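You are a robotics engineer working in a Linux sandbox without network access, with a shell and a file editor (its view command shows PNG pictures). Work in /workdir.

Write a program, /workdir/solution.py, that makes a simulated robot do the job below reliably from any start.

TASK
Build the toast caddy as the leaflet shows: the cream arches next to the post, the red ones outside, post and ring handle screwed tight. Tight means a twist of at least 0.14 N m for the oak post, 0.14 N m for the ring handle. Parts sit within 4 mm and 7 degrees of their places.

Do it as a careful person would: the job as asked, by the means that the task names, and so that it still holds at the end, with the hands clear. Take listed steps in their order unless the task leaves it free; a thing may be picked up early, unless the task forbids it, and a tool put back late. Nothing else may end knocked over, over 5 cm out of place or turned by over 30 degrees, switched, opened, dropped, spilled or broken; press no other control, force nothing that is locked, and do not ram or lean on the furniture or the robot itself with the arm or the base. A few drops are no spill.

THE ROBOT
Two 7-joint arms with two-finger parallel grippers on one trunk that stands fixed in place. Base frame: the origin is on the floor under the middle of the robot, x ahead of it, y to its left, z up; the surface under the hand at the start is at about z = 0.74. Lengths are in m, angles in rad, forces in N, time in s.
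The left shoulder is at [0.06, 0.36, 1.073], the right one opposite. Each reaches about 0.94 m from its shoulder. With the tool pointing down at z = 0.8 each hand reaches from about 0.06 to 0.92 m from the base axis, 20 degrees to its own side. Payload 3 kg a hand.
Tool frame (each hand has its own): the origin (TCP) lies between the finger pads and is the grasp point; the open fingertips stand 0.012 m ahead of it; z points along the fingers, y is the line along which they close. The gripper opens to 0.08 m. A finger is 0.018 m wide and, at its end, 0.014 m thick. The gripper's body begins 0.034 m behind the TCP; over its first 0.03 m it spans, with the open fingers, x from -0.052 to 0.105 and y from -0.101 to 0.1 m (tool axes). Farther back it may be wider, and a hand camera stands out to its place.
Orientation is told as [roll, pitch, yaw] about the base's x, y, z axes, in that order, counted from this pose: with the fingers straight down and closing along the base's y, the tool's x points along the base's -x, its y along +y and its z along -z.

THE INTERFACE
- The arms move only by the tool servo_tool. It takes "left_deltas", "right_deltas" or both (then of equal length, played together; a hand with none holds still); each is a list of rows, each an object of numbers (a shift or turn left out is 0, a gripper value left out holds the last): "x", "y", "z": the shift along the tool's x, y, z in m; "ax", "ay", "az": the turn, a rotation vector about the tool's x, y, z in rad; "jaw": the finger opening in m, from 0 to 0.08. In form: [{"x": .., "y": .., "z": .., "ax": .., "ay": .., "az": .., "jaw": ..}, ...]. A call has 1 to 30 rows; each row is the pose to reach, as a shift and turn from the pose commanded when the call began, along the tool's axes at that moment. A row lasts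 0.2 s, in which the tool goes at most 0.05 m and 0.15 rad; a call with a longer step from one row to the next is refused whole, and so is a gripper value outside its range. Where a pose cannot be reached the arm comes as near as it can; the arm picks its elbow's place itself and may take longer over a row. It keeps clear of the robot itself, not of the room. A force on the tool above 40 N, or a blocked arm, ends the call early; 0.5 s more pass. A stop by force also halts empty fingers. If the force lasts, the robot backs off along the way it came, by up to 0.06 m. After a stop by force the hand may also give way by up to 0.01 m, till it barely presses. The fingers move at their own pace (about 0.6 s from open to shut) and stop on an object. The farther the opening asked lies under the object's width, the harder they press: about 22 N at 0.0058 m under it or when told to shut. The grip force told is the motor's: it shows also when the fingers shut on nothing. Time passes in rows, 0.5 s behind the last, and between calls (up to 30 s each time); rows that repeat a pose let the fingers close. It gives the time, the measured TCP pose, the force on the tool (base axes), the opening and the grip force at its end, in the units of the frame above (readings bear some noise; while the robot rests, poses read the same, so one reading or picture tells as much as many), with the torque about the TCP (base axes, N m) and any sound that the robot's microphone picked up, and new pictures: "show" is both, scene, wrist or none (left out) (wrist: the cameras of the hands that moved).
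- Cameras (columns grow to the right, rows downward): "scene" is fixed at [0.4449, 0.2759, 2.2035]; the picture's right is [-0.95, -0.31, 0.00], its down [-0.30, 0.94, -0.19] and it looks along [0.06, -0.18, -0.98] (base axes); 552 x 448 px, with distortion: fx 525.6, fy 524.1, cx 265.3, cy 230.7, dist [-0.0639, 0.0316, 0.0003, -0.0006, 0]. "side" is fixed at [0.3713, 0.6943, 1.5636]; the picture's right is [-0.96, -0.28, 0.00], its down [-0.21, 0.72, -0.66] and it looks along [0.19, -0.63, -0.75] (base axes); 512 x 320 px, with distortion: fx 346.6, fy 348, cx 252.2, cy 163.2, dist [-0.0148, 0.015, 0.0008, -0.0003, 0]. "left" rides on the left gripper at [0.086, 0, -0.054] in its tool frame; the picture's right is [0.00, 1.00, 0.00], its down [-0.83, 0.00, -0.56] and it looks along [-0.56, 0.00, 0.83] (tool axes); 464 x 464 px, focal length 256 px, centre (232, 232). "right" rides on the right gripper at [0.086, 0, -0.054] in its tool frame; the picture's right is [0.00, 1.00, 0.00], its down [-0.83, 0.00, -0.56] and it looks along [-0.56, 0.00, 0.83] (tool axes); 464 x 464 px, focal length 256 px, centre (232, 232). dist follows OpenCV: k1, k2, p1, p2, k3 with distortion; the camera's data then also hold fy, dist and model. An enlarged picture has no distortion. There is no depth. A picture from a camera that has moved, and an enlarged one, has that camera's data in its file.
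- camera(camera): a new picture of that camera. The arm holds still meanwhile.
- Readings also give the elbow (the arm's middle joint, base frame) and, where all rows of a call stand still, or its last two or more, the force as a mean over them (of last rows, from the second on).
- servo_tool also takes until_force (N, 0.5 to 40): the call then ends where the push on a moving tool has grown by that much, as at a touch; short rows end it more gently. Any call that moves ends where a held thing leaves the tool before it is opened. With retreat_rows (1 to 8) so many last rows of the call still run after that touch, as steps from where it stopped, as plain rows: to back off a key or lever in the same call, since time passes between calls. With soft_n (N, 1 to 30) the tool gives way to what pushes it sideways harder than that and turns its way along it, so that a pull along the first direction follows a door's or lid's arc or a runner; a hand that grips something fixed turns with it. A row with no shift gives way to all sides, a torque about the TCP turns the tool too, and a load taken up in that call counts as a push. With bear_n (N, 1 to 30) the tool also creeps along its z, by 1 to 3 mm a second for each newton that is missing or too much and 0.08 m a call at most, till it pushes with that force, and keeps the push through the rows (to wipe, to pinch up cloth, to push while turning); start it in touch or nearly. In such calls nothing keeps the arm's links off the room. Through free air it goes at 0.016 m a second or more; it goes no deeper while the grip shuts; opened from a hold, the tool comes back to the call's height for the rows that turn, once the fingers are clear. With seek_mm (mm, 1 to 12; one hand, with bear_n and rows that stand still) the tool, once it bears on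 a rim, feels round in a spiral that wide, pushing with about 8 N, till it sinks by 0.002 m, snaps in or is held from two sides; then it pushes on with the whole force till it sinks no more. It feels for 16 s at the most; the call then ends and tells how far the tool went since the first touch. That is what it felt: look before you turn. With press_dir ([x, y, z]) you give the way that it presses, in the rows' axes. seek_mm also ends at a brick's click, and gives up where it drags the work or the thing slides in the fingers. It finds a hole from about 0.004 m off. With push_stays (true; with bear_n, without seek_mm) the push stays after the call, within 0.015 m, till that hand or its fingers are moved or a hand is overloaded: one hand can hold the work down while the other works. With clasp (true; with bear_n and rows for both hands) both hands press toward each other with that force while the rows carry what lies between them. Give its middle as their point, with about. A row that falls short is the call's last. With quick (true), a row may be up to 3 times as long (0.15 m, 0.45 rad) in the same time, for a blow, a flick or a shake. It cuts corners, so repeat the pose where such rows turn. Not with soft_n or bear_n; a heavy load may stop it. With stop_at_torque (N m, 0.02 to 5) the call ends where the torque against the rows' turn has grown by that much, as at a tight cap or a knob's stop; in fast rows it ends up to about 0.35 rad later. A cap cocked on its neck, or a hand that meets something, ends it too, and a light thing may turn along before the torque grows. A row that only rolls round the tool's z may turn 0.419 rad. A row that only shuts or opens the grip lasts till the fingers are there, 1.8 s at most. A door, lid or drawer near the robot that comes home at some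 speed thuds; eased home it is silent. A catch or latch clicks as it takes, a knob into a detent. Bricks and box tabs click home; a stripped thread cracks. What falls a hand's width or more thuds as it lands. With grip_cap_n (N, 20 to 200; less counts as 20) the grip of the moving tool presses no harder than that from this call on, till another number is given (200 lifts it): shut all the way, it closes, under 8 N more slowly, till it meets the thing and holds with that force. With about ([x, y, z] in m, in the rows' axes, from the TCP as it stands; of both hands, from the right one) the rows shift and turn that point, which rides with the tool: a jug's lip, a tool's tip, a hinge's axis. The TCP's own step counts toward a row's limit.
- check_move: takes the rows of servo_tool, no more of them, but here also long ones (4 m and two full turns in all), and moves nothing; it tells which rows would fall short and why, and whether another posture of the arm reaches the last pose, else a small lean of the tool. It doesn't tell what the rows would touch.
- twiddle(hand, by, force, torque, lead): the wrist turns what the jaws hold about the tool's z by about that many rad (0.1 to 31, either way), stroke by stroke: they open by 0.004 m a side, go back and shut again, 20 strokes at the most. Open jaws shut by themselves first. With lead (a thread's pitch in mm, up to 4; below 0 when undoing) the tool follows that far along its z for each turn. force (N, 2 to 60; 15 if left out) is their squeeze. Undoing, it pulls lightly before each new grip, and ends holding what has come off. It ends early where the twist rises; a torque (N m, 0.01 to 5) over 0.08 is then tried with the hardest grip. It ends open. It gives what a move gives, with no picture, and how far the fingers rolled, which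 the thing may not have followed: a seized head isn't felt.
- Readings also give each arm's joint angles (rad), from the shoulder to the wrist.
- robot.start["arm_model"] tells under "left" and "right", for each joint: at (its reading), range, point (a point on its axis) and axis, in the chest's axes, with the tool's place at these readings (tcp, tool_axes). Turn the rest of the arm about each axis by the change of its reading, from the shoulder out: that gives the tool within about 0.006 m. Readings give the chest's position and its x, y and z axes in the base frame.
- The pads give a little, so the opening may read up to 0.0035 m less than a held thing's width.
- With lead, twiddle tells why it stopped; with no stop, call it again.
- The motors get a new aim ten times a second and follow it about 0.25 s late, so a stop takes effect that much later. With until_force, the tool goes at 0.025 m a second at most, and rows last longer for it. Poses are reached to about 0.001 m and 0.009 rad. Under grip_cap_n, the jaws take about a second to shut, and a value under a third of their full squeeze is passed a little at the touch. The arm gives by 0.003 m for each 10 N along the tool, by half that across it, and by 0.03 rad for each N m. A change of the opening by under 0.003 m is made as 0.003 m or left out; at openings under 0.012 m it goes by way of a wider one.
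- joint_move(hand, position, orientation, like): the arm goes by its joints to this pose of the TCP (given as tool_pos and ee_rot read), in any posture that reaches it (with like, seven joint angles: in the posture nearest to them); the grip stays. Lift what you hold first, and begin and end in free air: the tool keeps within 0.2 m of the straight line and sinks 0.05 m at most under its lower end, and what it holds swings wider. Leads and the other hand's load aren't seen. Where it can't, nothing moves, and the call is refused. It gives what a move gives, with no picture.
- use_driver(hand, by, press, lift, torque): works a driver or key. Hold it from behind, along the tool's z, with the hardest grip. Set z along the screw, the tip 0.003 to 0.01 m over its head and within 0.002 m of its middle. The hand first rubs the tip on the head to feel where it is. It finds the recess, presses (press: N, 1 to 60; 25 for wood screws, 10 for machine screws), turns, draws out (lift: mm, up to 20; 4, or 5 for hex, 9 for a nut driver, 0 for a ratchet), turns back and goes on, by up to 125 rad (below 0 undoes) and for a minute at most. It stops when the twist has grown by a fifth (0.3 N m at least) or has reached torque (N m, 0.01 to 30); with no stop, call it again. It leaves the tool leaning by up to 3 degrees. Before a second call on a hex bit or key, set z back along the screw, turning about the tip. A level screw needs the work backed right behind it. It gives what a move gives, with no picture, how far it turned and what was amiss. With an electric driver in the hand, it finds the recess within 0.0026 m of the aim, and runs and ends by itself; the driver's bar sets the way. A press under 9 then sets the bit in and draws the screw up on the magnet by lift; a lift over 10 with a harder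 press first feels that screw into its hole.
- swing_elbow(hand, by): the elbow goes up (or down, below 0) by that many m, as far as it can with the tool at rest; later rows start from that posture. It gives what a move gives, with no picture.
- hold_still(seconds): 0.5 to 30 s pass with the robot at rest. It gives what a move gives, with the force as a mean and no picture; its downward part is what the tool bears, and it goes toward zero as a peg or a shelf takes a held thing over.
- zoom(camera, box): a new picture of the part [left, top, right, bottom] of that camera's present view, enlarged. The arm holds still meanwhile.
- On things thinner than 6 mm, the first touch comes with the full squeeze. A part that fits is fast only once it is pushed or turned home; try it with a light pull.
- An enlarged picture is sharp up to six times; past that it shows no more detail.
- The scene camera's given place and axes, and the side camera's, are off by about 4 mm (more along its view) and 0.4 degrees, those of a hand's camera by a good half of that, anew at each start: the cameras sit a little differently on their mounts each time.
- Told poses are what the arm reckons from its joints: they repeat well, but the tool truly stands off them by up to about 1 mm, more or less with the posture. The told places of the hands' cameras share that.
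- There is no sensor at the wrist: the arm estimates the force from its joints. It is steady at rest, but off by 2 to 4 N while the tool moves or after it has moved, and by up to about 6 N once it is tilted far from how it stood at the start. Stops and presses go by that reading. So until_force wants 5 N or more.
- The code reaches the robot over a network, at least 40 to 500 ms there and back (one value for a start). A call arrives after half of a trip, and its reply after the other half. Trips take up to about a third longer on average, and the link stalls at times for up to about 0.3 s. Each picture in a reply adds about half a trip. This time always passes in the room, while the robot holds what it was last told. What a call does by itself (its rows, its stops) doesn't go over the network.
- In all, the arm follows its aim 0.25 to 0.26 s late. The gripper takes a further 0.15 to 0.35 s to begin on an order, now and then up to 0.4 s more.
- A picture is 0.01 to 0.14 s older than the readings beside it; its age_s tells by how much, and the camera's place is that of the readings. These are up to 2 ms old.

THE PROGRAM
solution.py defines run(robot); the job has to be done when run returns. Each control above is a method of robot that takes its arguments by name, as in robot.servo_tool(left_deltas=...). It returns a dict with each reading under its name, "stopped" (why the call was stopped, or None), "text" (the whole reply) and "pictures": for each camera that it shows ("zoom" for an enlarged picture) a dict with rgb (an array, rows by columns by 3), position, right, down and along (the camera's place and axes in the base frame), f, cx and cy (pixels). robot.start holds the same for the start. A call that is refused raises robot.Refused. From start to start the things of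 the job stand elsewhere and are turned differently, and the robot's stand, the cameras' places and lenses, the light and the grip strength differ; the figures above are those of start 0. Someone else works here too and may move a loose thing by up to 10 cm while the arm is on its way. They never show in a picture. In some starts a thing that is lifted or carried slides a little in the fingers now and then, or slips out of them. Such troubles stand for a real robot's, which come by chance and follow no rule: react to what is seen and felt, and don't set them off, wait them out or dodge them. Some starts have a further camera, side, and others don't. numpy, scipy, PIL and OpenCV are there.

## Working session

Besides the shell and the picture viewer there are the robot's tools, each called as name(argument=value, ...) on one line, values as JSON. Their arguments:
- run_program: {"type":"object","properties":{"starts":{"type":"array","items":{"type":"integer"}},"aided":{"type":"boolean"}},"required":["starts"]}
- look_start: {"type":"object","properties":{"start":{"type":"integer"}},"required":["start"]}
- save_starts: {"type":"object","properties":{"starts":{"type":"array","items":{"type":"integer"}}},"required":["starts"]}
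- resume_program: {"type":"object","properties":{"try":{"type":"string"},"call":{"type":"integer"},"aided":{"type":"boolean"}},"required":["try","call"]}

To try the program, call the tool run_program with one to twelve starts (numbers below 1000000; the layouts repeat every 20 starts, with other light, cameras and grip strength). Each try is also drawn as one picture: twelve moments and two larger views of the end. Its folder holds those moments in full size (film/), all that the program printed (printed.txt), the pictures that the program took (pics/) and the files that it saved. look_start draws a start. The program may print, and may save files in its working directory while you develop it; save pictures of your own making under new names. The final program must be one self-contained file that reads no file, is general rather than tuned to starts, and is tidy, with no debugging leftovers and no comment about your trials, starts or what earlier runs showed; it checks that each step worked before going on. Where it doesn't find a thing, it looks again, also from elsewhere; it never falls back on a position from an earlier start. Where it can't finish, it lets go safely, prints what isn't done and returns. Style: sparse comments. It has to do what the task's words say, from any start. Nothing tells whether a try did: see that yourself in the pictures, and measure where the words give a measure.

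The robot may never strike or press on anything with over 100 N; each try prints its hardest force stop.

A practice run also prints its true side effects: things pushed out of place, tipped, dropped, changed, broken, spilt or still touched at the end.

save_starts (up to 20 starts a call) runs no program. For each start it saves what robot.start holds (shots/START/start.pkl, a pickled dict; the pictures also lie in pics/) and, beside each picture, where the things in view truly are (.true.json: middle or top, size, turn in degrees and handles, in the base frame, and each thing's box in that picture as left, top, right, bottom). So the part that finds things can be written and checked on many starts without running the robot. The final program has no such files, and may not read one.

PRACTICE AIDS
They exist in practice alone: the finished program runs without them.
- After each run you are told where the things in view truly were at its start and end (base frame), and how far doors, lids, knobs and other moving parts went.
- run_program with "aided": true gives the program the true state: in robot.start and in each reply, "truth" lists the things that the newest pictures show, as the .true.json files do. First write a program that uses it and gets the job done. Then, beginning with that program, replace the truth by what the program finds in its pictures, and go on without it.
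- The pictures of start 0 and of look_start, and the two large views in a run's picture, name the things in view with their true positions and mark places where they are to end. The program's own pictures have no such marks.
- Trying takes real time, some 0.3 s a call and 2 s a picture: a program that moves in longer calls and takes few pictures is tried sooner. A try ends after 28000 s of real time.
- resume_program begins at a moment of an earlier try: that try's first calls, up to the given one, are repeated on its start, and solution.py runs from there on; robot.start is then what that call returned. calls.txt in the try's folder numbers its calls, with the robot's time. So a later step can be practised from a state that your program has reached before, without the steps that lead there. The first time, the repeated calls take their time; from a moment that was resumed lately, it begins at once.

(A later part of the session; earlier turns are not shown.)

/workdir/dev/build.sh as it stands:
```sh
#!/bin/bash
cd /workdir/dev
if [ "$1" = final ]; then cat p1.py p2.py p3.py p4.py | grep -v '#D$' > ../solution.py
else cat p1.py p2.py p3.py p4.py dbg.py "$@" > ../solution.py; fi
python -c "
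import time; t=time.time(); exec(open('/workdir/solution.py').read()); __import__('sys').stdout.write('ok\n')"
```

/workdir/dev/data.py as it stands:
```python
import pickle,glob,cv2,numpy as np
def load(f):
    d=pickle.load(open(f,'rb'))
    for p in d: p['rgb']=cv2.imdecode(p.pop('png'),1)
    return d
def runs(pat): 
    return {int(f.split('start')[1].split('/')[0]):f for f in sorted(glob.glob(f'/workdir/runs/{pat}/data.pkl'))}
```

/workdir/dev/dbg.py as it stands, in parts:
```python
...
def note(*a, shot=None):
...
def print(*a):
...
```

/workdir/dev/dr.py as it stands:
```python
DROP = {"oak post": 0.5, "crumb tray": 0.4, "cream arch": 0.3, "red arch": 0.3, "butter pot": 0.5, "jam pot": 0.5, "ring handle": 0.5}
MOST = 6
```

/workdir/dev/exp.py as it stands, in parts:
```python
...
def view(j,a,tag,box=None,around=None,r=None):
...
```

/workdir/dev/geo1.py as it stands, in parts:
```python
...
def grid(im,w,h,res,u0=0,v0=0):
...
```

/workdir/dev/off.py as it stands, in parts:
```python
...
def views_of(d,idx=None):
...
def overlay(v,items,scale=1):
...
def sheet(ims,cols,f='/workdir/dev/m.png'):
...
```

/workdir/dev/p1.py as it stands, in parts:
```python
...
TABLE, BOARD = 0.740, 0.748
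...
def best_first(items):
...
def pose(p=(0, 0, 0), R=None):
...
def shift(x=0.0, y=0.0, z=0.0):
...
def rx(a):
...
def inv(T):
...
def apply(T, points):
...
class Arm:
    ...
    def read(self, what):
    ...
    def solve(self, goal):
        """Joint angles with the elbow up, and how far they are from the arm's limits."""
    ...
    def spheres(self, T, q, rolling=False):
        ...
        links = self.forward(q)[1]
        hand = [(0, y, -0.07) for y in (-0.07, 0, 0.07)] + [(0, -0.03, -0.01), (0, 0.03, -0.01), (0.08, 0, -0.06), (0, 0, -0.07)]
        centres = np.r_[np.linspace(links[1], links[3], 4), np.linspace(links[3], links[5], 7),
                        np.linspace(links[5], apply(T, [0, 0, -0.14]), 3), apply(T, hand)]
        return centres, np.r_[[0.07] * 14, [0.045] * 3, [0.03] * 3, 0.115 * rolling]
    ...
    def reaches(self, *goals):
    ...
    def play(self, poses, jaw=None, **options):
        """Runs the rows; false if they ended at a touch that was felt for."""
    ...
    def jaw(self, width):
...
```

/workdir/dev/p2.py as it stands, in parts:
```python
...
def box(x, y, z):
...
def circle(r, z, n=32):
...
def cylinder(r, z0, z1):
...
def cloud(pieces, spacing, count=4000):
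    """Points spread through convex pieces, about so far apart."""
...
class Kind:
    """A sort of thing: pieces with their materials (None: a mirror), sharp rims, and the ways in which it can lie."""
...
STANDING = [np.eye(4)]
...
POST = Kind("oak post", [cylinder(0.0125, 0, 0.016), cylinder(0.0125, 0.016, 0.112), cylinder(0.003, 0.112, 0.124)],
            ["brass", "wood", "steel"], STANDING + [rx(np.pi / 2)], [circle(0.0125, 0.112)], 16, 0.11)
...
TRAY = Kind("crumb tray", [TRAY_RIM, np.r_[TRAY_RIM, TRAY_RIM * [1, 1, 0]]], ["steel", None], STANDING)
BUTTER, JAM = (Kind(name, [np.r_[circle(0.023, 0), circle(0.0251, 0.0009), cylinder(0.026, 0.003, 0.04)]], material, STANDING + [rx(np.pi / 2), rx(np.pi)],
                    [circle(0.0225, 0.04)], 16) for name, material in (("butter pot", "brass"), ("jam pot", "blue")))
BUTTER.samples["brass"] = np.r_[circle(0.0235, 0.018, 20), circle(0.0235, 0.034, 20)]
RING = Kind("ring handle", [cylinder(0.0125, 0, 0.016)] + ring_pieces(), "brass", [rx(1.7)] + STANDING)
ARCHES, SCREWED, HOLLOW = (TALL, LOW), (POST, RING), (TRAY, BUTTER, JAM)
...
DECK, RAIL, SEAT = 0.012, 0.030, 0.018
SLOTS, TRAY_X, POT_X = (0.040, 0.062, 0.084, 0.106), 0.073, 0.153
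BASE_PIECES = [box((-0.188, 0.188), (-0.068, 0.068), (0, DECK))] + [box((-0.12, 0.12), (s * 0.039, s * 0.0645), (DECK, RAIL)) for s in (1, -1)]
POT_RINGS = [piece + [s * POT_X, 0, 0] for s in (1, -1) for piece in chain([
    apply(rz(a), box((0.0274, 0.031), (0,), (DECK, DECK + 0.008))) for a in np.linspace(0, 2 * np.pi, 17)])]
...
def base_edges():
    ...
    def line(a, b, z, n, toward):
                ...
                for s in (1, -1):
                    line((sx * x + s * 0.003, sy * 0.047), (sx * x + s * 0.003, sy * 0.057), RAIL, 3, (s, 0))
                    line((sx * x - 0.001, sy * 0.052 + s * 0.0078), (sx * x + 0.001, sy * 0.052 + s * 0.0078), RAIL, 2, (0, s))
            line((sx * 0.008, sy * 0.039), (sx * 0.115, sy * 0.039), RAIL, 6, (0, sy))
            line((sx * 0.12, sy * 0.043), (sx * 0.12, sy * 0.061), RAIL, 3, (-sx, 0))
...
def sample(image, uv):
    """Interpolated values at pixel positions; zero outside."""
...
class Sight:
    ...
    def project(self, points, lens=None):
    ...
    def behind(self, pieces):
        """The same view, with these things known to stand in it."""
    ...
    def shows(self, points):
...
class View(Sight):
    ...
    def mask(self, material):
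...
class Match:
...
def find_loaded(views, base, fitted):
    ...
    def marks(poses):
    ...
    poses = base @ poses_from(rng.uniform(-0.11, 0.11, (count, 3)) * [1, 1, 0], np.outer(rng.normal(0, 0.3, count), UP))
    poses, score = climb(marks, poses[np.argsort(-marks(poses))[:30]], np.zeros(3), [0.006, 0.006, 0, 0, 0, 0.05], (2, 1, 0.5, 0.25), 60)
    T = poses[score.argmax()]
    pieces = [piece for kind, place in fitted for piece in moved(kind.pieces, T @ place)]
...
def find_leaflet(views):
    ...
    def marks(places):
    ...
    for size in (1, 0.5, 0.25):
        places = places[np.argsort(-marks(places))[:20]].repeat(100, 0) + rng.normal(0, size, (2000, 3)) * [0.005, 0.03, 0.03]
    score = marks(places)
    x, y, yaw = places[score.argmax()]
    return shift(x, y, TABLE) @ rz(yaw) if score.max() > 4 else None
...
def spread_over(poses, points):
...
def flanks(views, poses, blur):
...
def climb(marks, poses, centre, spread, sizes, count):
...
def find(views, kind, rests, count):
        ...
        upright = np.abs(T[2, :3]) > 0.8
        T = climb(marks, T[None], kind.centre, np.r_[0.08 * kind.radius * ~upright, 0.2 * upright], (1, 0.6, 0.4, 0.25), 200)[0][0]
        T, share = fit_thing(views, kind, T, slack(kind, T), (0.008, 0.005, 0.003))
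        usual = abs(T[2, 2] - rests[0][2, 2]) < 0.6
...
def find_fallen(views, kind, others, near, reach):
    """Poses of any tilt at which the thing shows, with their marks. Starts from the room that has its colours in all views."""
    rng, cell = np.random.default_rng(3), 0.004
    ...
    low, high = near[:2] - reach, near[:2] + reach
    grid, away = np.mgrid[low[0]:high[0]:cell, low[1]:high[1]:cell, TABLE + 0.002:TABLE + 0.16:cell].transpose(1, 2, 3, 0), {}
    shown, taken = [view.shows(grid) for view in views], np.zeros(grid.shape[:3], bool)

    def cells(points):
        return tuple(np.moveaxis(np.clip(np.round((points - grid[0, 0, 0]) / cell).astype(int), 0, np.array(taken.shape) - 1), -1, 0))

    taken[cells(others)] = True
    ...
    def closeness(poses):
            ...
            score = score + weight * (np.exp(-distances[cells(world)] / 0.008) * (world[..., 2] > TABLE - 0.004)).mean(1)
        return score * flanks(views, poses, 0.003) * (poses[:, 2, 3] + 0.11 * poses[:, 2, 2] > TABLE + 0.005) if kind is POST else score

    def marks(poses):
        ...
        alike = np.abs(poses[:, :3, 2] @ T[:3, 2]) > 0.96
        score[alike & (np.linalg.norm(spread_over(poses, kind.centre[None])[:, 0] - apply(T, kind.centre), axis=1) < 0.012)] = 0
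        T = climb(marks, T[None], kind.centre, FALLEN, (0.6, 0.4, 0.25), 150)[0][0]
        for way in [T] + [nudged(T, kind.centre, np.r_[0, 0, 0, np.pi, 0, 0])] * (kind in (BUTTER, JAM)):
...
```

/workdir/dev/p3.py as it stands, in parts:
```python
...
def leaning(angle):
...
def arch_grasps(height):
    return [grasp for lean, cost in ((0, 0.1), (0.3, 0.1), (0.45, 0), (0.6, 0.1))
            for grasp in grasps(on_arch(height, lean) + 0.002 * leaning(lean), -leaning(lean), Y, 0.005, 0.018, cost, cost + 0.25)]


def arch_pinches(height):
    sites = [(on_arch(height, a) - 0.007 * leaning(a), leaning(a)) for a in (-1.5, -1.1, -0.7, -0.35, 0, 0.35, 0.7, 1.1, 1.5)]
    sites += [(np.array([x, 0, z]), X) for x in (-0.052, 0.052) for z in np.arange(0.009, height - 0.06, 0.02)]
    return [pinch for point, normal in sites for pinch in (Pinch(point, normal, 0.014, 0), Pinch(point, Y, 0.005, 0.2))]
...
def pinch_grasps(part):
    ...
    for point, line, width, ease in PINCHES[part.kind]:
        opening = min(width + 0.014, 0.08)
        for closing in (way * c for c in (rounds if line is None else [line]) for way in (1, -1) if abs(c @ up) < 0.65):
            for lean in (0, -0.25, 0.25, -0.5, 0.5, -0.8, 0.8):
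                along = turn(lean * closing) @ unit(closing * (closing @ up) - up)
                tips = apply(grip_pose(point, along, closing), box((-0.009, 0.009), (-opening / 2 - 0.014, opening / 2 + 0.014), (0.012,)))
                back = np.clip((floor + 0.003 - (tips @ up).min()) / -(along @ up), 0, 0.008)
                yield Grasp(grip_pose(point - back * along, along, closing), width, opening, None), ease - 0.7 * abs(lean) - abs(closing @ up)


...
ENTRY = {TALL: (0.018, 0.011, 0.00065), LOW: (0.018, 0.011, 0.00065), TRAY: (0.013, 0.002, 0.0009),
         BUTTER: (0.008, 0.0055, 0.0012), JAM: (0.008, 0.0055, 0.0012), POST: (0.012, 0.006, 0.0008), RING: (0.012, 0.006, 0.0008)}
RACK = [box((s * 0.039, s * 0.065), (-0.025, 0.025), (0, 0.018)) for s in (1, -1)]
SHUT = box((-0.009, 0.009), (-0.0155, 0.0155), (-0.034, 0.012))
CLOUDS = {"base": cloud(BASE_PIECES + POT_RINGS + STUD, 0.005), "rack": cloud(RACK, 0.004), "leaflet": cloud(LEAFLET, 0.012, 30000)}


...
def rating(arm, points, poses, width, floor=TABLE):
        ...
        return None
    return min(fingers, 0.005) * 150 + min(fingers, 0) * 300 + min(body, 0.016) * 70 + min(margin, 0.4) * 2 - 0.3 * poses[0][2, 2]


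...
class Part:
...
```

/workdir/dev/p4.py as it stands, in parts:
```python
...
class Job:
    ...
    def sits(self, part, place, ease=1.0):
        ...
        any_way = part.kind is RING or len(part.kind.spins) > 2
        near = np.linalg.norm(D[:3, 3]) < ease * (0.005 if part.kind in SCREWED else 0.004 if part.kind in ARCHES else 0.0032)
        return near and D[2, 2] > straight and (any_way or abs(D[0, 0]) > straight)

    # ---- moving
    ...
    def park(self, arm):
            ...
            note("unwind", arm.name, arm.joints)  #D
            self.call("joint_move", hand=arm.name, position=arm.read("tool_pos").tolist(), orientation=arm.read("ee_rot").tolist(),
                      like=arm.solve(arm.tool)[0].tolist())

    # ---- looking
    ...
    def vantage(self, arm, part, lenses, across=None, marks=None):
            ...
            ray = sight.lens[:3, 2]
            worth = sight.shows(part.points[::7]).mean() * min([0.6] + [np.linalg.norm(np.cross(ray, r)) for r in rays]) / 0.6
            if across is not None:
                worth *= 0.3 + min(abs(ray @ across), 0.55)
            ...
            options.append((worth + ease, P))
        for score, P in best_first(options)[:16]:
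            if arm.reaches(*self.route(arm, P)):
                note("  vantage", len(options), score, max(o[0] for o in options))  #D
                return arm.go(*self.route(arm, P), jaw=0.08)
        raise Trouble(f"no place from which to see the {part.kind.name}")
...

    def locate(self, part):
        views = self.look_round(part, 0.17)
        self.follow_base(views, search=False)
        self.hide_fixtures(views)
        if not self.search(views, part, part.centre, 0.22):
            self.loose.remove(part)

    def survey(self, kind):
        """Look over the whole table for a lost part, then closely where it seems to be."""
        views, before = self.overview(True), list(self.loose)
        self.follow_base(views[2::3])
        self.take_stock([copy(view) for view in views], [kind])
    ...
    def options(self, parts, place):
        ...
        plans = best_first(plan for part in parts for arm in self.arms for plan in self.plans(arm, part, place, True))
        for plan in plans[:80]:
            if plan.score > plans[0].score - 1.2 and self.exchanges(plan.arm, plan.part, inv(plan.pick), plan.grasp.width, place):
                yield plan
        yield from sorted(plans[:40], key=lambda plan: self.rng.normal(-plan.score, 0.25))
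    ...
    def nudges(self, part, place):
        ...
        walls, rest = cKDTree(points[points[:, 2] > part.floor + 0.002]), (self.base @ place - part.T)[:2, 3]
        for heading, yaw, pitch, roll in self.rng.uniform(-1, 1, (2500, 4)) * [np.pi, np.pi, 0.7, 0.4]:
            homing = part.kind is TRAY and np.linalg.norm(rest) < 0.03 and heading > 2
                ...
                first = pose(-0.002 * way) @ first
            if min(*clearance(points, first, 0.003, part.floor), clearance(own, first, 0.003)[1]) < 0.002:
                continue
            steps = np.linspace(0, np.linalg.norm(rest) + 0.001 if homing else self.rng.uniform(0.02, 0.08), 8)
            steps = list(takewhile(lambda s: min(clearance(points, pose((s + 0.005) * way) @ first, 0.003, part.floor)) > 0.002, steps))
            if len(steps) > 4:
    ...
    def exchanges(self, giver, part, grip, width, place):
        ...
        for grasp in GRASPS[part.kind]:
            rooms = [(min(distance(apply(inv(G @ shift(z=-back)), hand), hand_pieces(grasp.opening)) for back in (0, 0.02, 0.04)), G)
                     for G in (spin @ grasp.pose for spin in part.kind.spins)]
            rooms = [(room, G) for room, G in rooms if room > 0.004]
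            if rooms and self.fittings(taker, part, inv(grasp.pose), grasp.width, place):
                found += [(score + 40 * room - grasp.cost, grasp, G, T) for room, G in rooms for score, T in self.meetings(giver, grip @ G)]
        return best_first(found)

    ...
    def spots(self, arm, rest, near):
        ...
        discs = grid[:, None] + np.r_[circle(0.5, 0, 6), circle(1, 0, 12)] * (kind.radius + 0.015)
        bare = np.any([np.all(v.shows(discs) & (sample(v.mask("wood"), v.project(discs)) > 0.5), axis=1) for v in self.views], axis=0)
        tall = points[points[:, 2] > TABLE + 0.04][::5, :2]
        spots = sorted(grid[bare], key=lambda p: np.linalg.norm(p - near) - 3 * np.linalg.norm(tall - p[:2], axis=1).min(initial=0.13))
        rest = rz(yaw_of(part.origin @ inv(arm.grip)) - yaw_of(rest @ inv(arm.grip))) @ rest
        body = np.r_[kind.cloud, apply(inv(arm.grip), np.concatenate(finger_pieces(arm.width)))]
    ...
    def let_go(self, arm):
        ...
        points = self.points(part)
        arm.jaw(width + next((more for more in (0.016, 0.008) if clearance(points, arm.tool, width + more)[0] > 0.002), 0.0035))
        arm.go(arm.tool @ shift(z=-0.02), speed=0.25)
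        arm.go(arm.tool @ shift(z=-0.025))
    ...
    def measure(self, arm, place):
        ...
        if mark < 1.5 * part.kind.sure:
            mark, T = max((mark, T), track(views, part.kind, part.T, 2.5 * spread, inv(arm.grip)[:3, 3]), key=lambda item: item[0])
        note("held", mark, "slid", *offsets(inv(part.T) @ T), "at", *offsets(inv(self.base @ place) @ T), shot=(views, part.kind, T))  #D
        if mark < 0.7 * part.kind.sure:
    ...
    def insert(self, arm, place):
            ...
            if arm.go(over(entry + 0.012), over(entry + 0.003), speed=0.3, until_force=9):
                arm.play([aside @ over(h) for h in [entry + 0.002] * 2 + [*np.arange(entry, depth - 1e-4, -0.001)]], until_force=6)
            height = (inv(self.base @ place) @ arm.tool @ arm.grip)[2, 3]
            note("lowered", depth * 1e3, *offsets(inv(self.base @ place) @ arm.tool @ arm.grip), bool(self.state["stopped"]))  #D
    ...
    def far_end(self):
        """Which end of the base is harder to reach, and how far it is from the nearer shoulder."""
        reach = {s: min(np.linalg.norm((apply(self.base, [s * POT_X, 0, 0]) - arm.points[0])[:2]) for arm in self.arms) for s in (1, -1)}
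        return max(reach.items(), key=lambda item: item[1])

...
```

```bash
cd /workdir/dev; python - <<'E'
from sub import sub
sub('p1.py','''        hand = [(0, y, -0.07) for y in (-0.07, 0, 0.07)] + [(0, -0.03, -0.01), (0, 0.03, -0.01), (0.08, 0, -0.06), (0, 0, -0.07)]
''','''        hand = [(0, y, -0.07) for y in (-0.07, 0, 0.07)]
        hand += [(0, -0.03, -0.01), (0, 0.03, -0.01), (0.08, 0, -0.06), (0, 0, -0.07)]
''')
sub('p2.py','''BUTTER, JAM = (Kind(name, [np.r_[circle(0.023, 0), circle(0.0251, 0.0009), cylinder(0.026, 0.003, 0.04)]], material, STANDING + [rx(np.pi / 2), rx(np.pi)],
                    [circle(0.0225, 0.04)], 16) for name, material in (("butter pot", "brass"), ("jam pot", "blue")))
''','''POT = [np.r_[circle(0.023, 0), circle(0.0251, 0.0009), cylinder(0.026, 0.003, 0.04)]]
BUTTER, JAM = (Kind(name, POT, material, STANDING + [rx(np.pi / 2), rx(np.pi)], [circle(0.0225, 0.04)], 16)
               for name, material in (("butter pot", "brass"), ("jam pot", "blue")))
''')
sub('p2.py','''BASE_PIECES = [box((-0.188, 0.188), (-0.068, 0.068), (0, DECK))] + [box((-0.12, 0.12), (s * 0.039, s * 0.0645), (DECK, RAIL)) for s in (1, -1)]
''','''RAILS = [box((-0.12, 0.12), (s * 0.039, s * 0.0645), (DECK, RAIL)) for s in (1, -1)]
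BASE_PIECES = [box((-0.188, 0.188), (-0.068, 0.068), (0, DECK))] + RAILS
''')
sub('p2.py','''                    line((sx * x + s * 0.003, sy * 0.047), (sx * x + s * 0.003, sy * 0.057), RAIL, 3, (s, 0))
                    line((sx * x - 0.001, sy * 0.052 + s * 0.0078), (sx * x + 0.001, sy * 0.052 + s * 0.0078), RAIL, 2, (0, s))
''','''                    side, end = sx * x + s * 0.003, sy * 0.052 + s * 0.0078
                    line((side, sy * 0.047), (side, sy * 0.057), RAIL, 3, (s, 0))
                    line((sx * x - 0.001, end), (sx * x + 0.001, end), RAIL, 2, (0, s))
''')
sub('p2.py','''    poses, score = climb(marks, poses[np.argsort(-marks(poses))[:30]], np.zeros(3), [0.006, 0.006, 0, 0, 0, 0.05], (2, 1, 0.5, 0.25), 60)
''','''    poses = poses[np.argsort(-marks(poses))[:30]]
    poses, score = climb(marks, poses, np.zeros(3), [0.006, 0.006, 0, 0, 0, 0.05], (2, 1, 0.5, 0.25), 60)
''')
sub('p2.py','''        places = places[np.argsort(-marks(places))[:20]].repeat(100, 0) + rng.normal(0, size, (2000, 3)) * [0.005, 0.03, 0.03]
''','''        places = places[np.argsort(-marks(places))[:20]].repeat(100, 0)
        places += rng.normal(0, size, (2000, 3)) * [0.005, 0.03, 0.03]
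''')
sub('p2.py','''        T = climb(marks, T[None], kind.centre, np.r_[0.08 * kind.radius * ~upright, 0.2 * upright], (1, 0.6, 0.4, 0.25), 200)[0][0]
''','''        spread = np.r_[0.08 * kind.radius * ~upright, 0.2 * upright]
        T = climb(marks, T[None], kind.centre, spread, (1, 0.6, 0.4, 0.25), 200)[0][0]
''')
sub('p2.py','''with their marks. Starts from the room that has its colours in all views."""''','''with marks; starts from the space that has its colours in all views."""''')
sub('p2.py','''    grid, away = np.mgrid[low[0]:high[0]:cell, low[1]:high[1]:cell, TABLE + 0.002:TABLE + 0.16:cell].transpose(1, 2, 3, 0), {}
    shown, taken = [view.shows(grid) for view in views], np.zeros(grid.shape[:3], bool)
''','''    grid = np.mgrid[low[0]:high[0]:cell, low[1]:high[1]:cell, TABLE + 0.002:TABLE + 0.16:cell].transpose(1, 2, 3, 0)
    shown, taken, away = [view.shows(grid) for view in views], np.zeros(grid.shape[:3], bool), {}
''')
sub('p2.py','''        return tuple(np.moveaxis(np.clip(np.round((points - grid[0, 0, 0]) / cell).astype(int), 0, np.array(taken.shape) - 1), -1, 0))
''','''        index = np.round((points - grid[0, 0, 0]) / cell).astype(int)
        return tuple(np.moveaxis(np.clip(index, 0, np.array(taken.shape) - 1), -1, 0))
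''')
sub('p2.py','''        return score * flanks(views, poses, 0.003) * (poses[:, 2, 3] + 0.11 * poses[:, 2, 2] > TABLE + 0.005) if kind is POST else score
''','''        if kind is POST:
            score = score * flanks(views, poses, 0.003) * (poses[:, 2, 3] + 0.11 * poses[:, 2, 2] > TABLE + 0.005)
        return score
''')
sub('p2.py','''        score[alike & (np.linalg.norm(spread_over(poses, kind.centre[None])[:, 0] - apply(T, kind.centre), axis=1) < 0.012)] = 0
''','''        near = np.linalg.norm(spread_over(poses, kind.centre[None])[:, 0] - apply(T, kind.centre), axis=1) < 0.012
        score[alike & near] = 0
''')
sub('p3.py','''    return [grasp for lean, cost in ((0, 0.1), (0.3, 0.1), (0.45, 0), (0.6, 0.1))
            for grasp in grasps(on_arch(height, lean) + 0.002 * leaning(lean), -leaning(lean), Y, 0.005, 0.018, cost, cost + 0.25)]
''','''    return [grasp for a, cost in ((0, 0.1), (0.3, 0.1), (0.45, 0), (0.6, 0.1))
            for grasp in grasps(on_arch(height, a) + 0.002 * leaning(a), -leaning(a), Y, 0.005, 0.018, cost, cost + 0.25)]
''')
sub('p3.py','''    sites = [(on_arch(height, a) - 0.007 * leaning(a), leaning(a)) for a in (-1.5, -1.1, -0.7, -0.35, 0, 0.35, 0.7, 1.1, 1.5)]
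''','''    angles = (-1.5, -1.1, -0.7, -0.35, 0, 0.35, 0.7, 1.1, 1.5)
    sites = [(on_arch(height, a) - 0.007 * leaning(a), leaning(a)) for a in angles]
''')
sub('p3.py','''        opening = min(width + 0.014, 0.08)
''','''        opening = min(width + 0.014, 0.08)
        ends = box((-0.009, 0.009), (-opening / 2 - 0.014, opening / 2 + 0.014), (0.012,))
''')
sub('p3.py','''                tips = apply(grip_pose(point, along, closing), box((-0.009, 0.009), (-opening / 2 - 0.014, opening / 2 + 0.014), (0.012,)))
''','''                tips = apply(grip_pose(point, along, closing), ends)
''')
sub('p3.py','''                yield Grasp(grip_pose(point - back * along, along, closing), width, opening, None), ease - 0.7 * abs(lean) - abs(closing @ up)
''','''                grasp = Grasp(grip_pose(point - back * along, along, closing), width, opening, None)
                yield grasp, ease - 0.7 * abs(lean) - abs(closing @ up)
''')
sub('p3.py','''         BUTTER: (0.008, 0.0055, 0.0012), JAM: (0.008, 0.0055, 0.0012), POST: (0.012, 0.006, 0.0008), RING: (0.012, 0.006, 0.0008)}
''','''         BUTTER: (0.008, 0.0055, 0.0012), JAM: (0.008, 0.0055, 0.0012),
         POST: (0.012, 0.006, 0.0008), RING: (0.012, 0.006, 0.0008)}
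''')
sub('p3.py','''"rack": cloud(RACK, 0.004), "leaflet"''','''"rack": cloud(RACK, 0.004),
          "leaflet"''')
sub('p3.py','''    return min(fingers, 0.005) * 150 + min(fingers, 0) * 300 + min(body, 0.016) * 70 + min(margin, 0.4) * 2 - 0.3 * poses[0][2, 2]
''','''    room = min(fingers, 0.005) * 150 + min(fingers, 0) * 300 + min(body, 0.016) * 70
    return room + min(margin, 0.4) * 2 - 0.3 * poses[0][2, 2]
''')
sub('p4.py','''        near = np.linalg.norm(D[:3, 3]) < ease * (0.005 if part.kind in SCREWED else 0.004 if part.kind in ARCHES else 0.0032)
        return near and D[2, 2] > straight and (any_way or abs(D[0, 0]) > straight)
''','''        near = ease * (0.005 if part.kind in SCREWED else 0.004 if part.kind in ARCHES else 0.0032)
        return np.linalg.norm(D[:3, 3]) < near and D[2, 2] > straight and (any_way or abs(D[0, 0]) > straight)
''')
sub('p4.py','''            self.call("joint_move", hand=arm.name, position=arm.read("tool_pos").tolist(), orientation=arm.read("ee_rot").tolist(),
                      like=arm.solve(arm.tool)[0].tolist())
''','''            self.call("joint_move", hand=arm.name, position=arm.read("tool_pos").tolist(),
                      orientation=arm.read("ee_rot").tolist(), like=arm.solve(arm.tool)[0].tolist())
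''')
sub('p4.py','''            worth = sight.shows(part.points[::7]).mean() * min([0.6] + [np.linalg.norm(np.cross(ray, r)) for r in rays]) / 0.6
''','''            parallax = min([0.6] + [np.linalg.norm(np.cross(ray, r)) for r in rays])
            worth = sight.shows(part.points[::7]).mean() * parallax / 0.6
''')
sub('p4.py','''        for score, P in best_first(options)[:16]:
            if arm.reaches(*self.route(arm, P)):
                note("  vantage", len(options), score, max(o[0] for o in options))  #D
''','''        for _, P in best_first(options)[:16]:
            if arm.reaches(*self.route(arm, P)):
''')
sub('p4.py','''        for plan in plans[:80]:
            if plan.score > plans[0].score - 1.2 and self.exchanges(plan.arm, plan.part, inv(plan.pick), plan.grasp.width, place):
''','''        for plan in takewhile(lambda plan: plan.score > plans[0].score - 1.2, plans[:80]):
            if self.exchanges(plan.arm, plan.part, inv(plan.pick), plan.grasp.width, place):
''')
sub('p4.py','''        for heading, yaw, pitch, roll in self.rng''','''
        def room(T):
            return min(clearance(points, T, 0.003, part.floor))

        for heading, yaw, pitch, roll in self.rng''')
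sub('p4.py','''if min(*clearance(points, first, 0.003, part.floor), clearance(own, first, 0.003)[1]) < 0.002:''','''if min(room(first), clearance(own, first, 0.003)[1]) < 0.002:''')
sub('p4.py','''lambda s: min(clearance(points, pose((s + 0.005) * way) @ first, 0.003, part.floor)) > 0.002, steps''','''lambda s: room(pose((s + 0.005) * way) @ first) > 0.002, steps''')
sub('p4.py','''            rooms = [(min(distance(apply(inv(G @ shift(z=-back)), hand), hand_pieces(grasp.opening)) for back in (0, 0.02, 0.04)), G)
''','''            pieces = hand_pieces(grasp.opening)
            rooms = [(min(distance(apply(inv(G @ shift(z=-back)), hand), pieces) for back in (0, 0.02, 0.04)), G)
''')
sub('p4.py','''                found += [(score + 40 * room - grasp.cost, grasp, G, T) for room, G in rooms for score''','''                found += [(score + 40 * room - grasp.cost, grasp, G, T)
                          for room, G in rooms for score''')
sub('p4.py','''        bare = np.any([np.all(v.shows(discs) & (sample(v.mask("wood"), v.project(discs)) > 0.5), axis=1) for v in self.views], axis=0)
        tall = points[points[:, 2] > TABLE + 0.04][::5, :2]
        spots = sorted(grid[bare], key=lambda p: np.linalg.norm(p - near) - 3 * np.linalg.norm(tall - p[:2], axis=1).min(initial=0.13))
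''','''        wood = np.array([view.shows(discs) & (sample(view.mask("wood"), view.project(discs)) > 0.5) for view in self.views])
        bare, tall = grid[wood.all(2).any(0)], points[points[:, 2] > TABLE + 0.04][::5, :2]
        spots = sorted(bare, key=lambda p: np.linalg.norm(p - near)
                       - 3 * np.linalg.norm(tall - p[:2], axis=1).min(initial=0.13))
''')
sub('p4.py','''        arm.jaw(width + next((more for more in (0.016, 0.008) if clearance(points, arm.tool, width + more)[0] > 0.002), 0.0035))
''','''        roomy = (more for more in (0.016, 0.008) if clearance(points, arm.tool, width + more)[0] > 0.002)
        arm.jaw(width + next(roomy, 0.0035))
''')
sub('p4.py','''            mark, T = max((mark, T), track(views, part.kind, part.T, 2.5 * spread, inv(arm.grip)[:3, 3]), key=lambda item: item[0])
''','''            mark, T = best_first([(mark, T), track(views, part.kind, part.T, 2.5 * spread, inv(arm.grip)[:3, 3])])[0]
''')
sub('p4.py','''                arm.play([aside @ over(h) for h in [entry + 0.002] * 2 + [*np.arange(entry, depth - 1e-4, -0.001)]], until_force=6)
''','''                heights = [entry + 0.002] * 2 + [*np.arange(entry, depth - 1e-4, -0.001)]
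                arm.play([aside @ over(h) for h in heights], until_force=6)
''')
sub('p4.py','''        reach = {s: min(np.linalg.norm((apply(self.base, [s * POT_X, 0, 0]) - arm.points[0])[:2]) for arm in self.arms) for s in (1, -1)}
''','''        shoulders = np.array([arm.points[0] for arm in self.arms])
        reach = {s: np.linalg.norm((apply(self.base, [s * POT_X, 0, 0]) - shoulders)[:, :2], axis=1).min() for s in (1, -1)}
''')
E
for f in p1 p2 p3 p4; do grep -v '#D$' $f.py | awk -v f=$f 'length>125 {print f": "$0}'; done; grep -n "near" p2.py | sed -n 1,20p
```

```text
264:    """Place and height of each row's best peak, near ones preferred."""
555:        near = 0.015 if kind in ARCHES and T[2, 2] > 0.9 else 0.022
556:        score[(np.linalg.norm(poses[:, :3, 3] - T[:3, 3], axis=1) < near) & (np.abs(poses[:, 2, 2] - T[2, 2]) < 0.5)] = 0
570:def find_fallen(views, kind, others, near, reach):
574:    low, high = near[:2] - reach, near[:2] + reach
619:        near = np.linalg.norm(spread_over(poses, kind.centre[None])[:, 0] - apply(T, kind.centre), axis=1) < 0.012
620:        score[alike & near] = 0
631:    """The pose near a guess at which a thing shows best, with its mark."""
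```

```bash
cd /workdir/dev; python - <<'E'
from sub import sub
sub('p2.py','''        near = np.linalg.norm(spread_over(poses, kind.centre[None])[:, 0] - apply(T, kind.centre), axis=1) < 0.012
        score[alike & near] = 0
''','''        close = np.linalg.norm(spread_over(poses, kind.centre[None])[:, 0] - apply(T, kind.centre), axis=1) < 0.012
        score[alike & close] = 0
''')
E
./build.sh final; python t_pd.py; python t_plan.py 3 7 18; diff <(cat bak22/p4.py) p4.py | grep -c '^[<>]'
```

```text
ok
[ 0.58 -0.14  0.75] [ 0.04 -0.28 -0.96] [ 0.58 -0.14  0.75] 0.29527783393859863
left 1.37 0 0 [-0. -0. -1.] 11
  down [ 0.62 -0.08  0.77] [-0.11 -0.01 -0.99] [ 0.61 -0.07  0.77] 2.220446049250313e-16 2
right 1.47 0 139 [ 0.  0. -1.] 5
3 0.539 crL:0.9x0 w74 z-0.88 riR:1.5x24 w25 z-0.97 8s
7 0.594 crL:1.7 crR:1.1x0 w74 z-0.97 riR:2.0x9 w25 z-1.00 9s
18 0.752 crR:0.7x0 w74 z-0.88 riR:2.1x24 w25 z-0.97 9s
101
```

```bash
cd /workdir/dev; cat > t_n2.py <<'E'
from t_k import *
j,part,place=kstate('018',27,-1); t0=time.time(); n=j.nudges(part,place); print('nudges',len(n),[round(x[0],2) for x in n[:3]],round(time.time()-t0))
K_=pickle.load(open('/workdir/runs/022_start58/kept.pkl','rb')); d=load('/workdir/runs/022_start58/data.pkl')
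for k in K_[:4]:
    j=setup(18); j.base=k['base']; j.leaflet=k['leaflet']; part=Part(KN[k['kind']],k['guess'])
    j.loose=[Part(KN[n],T) for n,T in k['others']]+[part]
    vs=views_of(d,k['views'])[1]; j.hide_fixtures(vs)
    import off; off.keep=lambda *a:None; off.note=lambda *a,**kw: print(' ',a[:4]) if a[0]=='search' else None
    print(j.search(vs,part,k['near'],0.22))
E
python t_n2.py
```

```text
nudges 1 [np.float64(-0.37)] 15
  ('search', 'cream arch', np.float64(0.819277098153162), array([ 678.33, -349.  ,  759.7 ]))
True
  ('search', 'cream arch', np.float64(0.01409051646406059), array([710.83, 210.98, 748.07]))
False
  ('search', 'cream arch', np.float64(0.43246464779152693), array([659.15, -14.5 , 836.23]))
True
  ('search', 'cream arch', np.float64(0.01842428395605006), array([705.15, 202.91, 746.7 ]))
False
```

```bash
cd /workdir/dev; cat > t_n2.py <<'E'
from t_k import *
import off
K_=pickle.load(open('/workdir/runs/022_start58/kept.pkl','rb')); d=load('/workdir/runs/022_start58/data.pkl')
ims=[]
for i,k in enumerate(K_[2:12]):
    j=setup(18); j.base=k['base']; j.leaflet=k['leaflet']; part=Part(KN[k['kind']],k['guess'])
    j.loose=[Part(KN[n],T) for n,T in k['others']]+[part]
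    vs=views_of(d,k['views'])[1]; j.hide_fixtures(vs)
    off.keep=lambda *a:None; off.note=lambda *a,**kw: print(' ',k['near'],a[2:5]) if a[0]=='search' else None
    if j.search(vs,part,k['near'],0.22) and len(ims)<8:
        for v in vs: ims.append(overlay(v.behind(j.pieces(k['near'],part)),[(part.kind,part.T)])[::1,::1])
sheet([cv2.resize(i,(360,360)) for i in ims],4)
E
python t_n2.py
```

```text
  [0.83 0.09 0.79] (np.float64(0.43246464779152693), array([659.15, -14.5 , 836.23]), array([0.15, 0.4 , 0.9 ]))
  [0.85 0.11 0.8 ] (np.float64(0.01842428395605006), array([705.15, 202.91, 746.7 ]), array([-0., -1., -0.]))
  [0.85 0.11 0.8 ] (np.float64(0.0), array([853.21, 112.4 , 804.29]), array([-0.1 ,  0.99, -0.02]))
  [0.85 0.11 0.8 ] (np.float64(0.029294979633265647), array([746.31, 209.06, 780.15]), array([ 0.15,  0.22, -0.96]))
  [0.85 0.11 0.8 ] (np.float64(0.024321304507110505), array([745.51, 251.65, 747.49]), array([0.34, 0.47, 0.81]))
  [ 0.86 -0.02  0.79] (np.float64(0.0), array([858.59, -21.07, 793.33]), array([-0.21,  0.34, -0.91]))
  [0.87 0.15 0.82] (np.float64(0.16065694625369348), array([669.49,  35.33, 846.05]), array([0.67, 0.39, 0.63]))
  [0.85 0.11 0.8 ] (np.float64(0.03394544713438095), array([769.61, 232.31, 785.13]), array([-0.15,  0.94, -0.31]))
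  [0.85 0.12 0.8 ] (np.float64(0.5199213213225488), array([667.95,  -0.38, 831.78]), array([ 0.42,  0.75, -0.51]))
  [ 0.86 -0.    0.79] (np.float64(0.0), array([857.14,  -3.72, 792.6 ]), array([-0.2 ,  0.  , -0.98]))
```

View /workdir/dev/m.png

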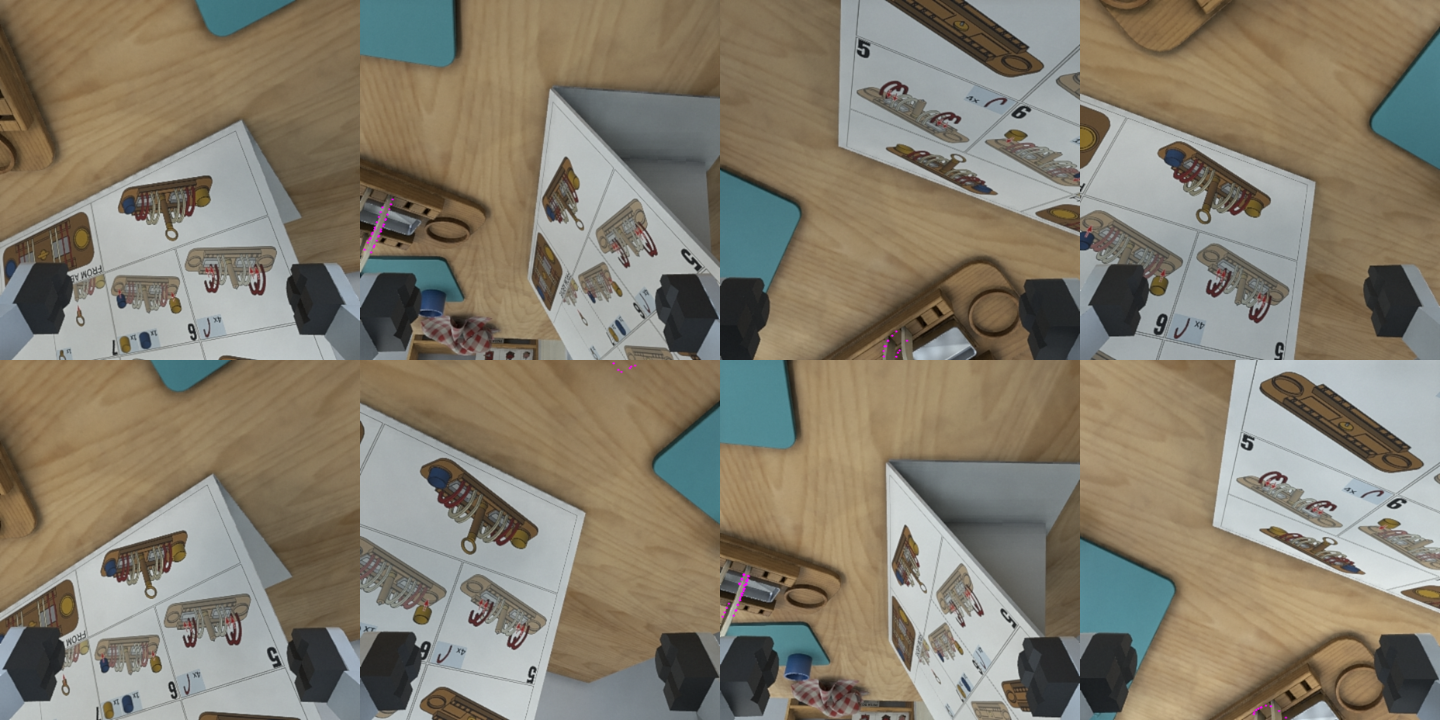

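```bash
cd /workdir/dev; python - <<'E'
from sub import sub
sub('p4.py','''    def locate(self, part):
        views = self.look_round(part, 0.17)
        self.follow_base(views, search=False)
        self.hide_fixtures(views)
        if not self.search(views, part, part.centre, 0.22):
            self.loose.remove(part)
''','''    def locate(self, part):
        """Look round where the part should be, and again if it shows only at the edge of the pictures."""
        for _ in range(3):
            near, views = part.centre, self.look_round(part, 0.17)
            self.follow_base(views, search=False)
            self.hide_fixtures(views)
            if not self.search(views, part, near, 0.22):
                return self.loose.remove(part)
            if np.linalg.norm((part.centre - near)[:2]) < 0.11:
                return
''')
E
./build.sh dr.py
```

```text
ok
```

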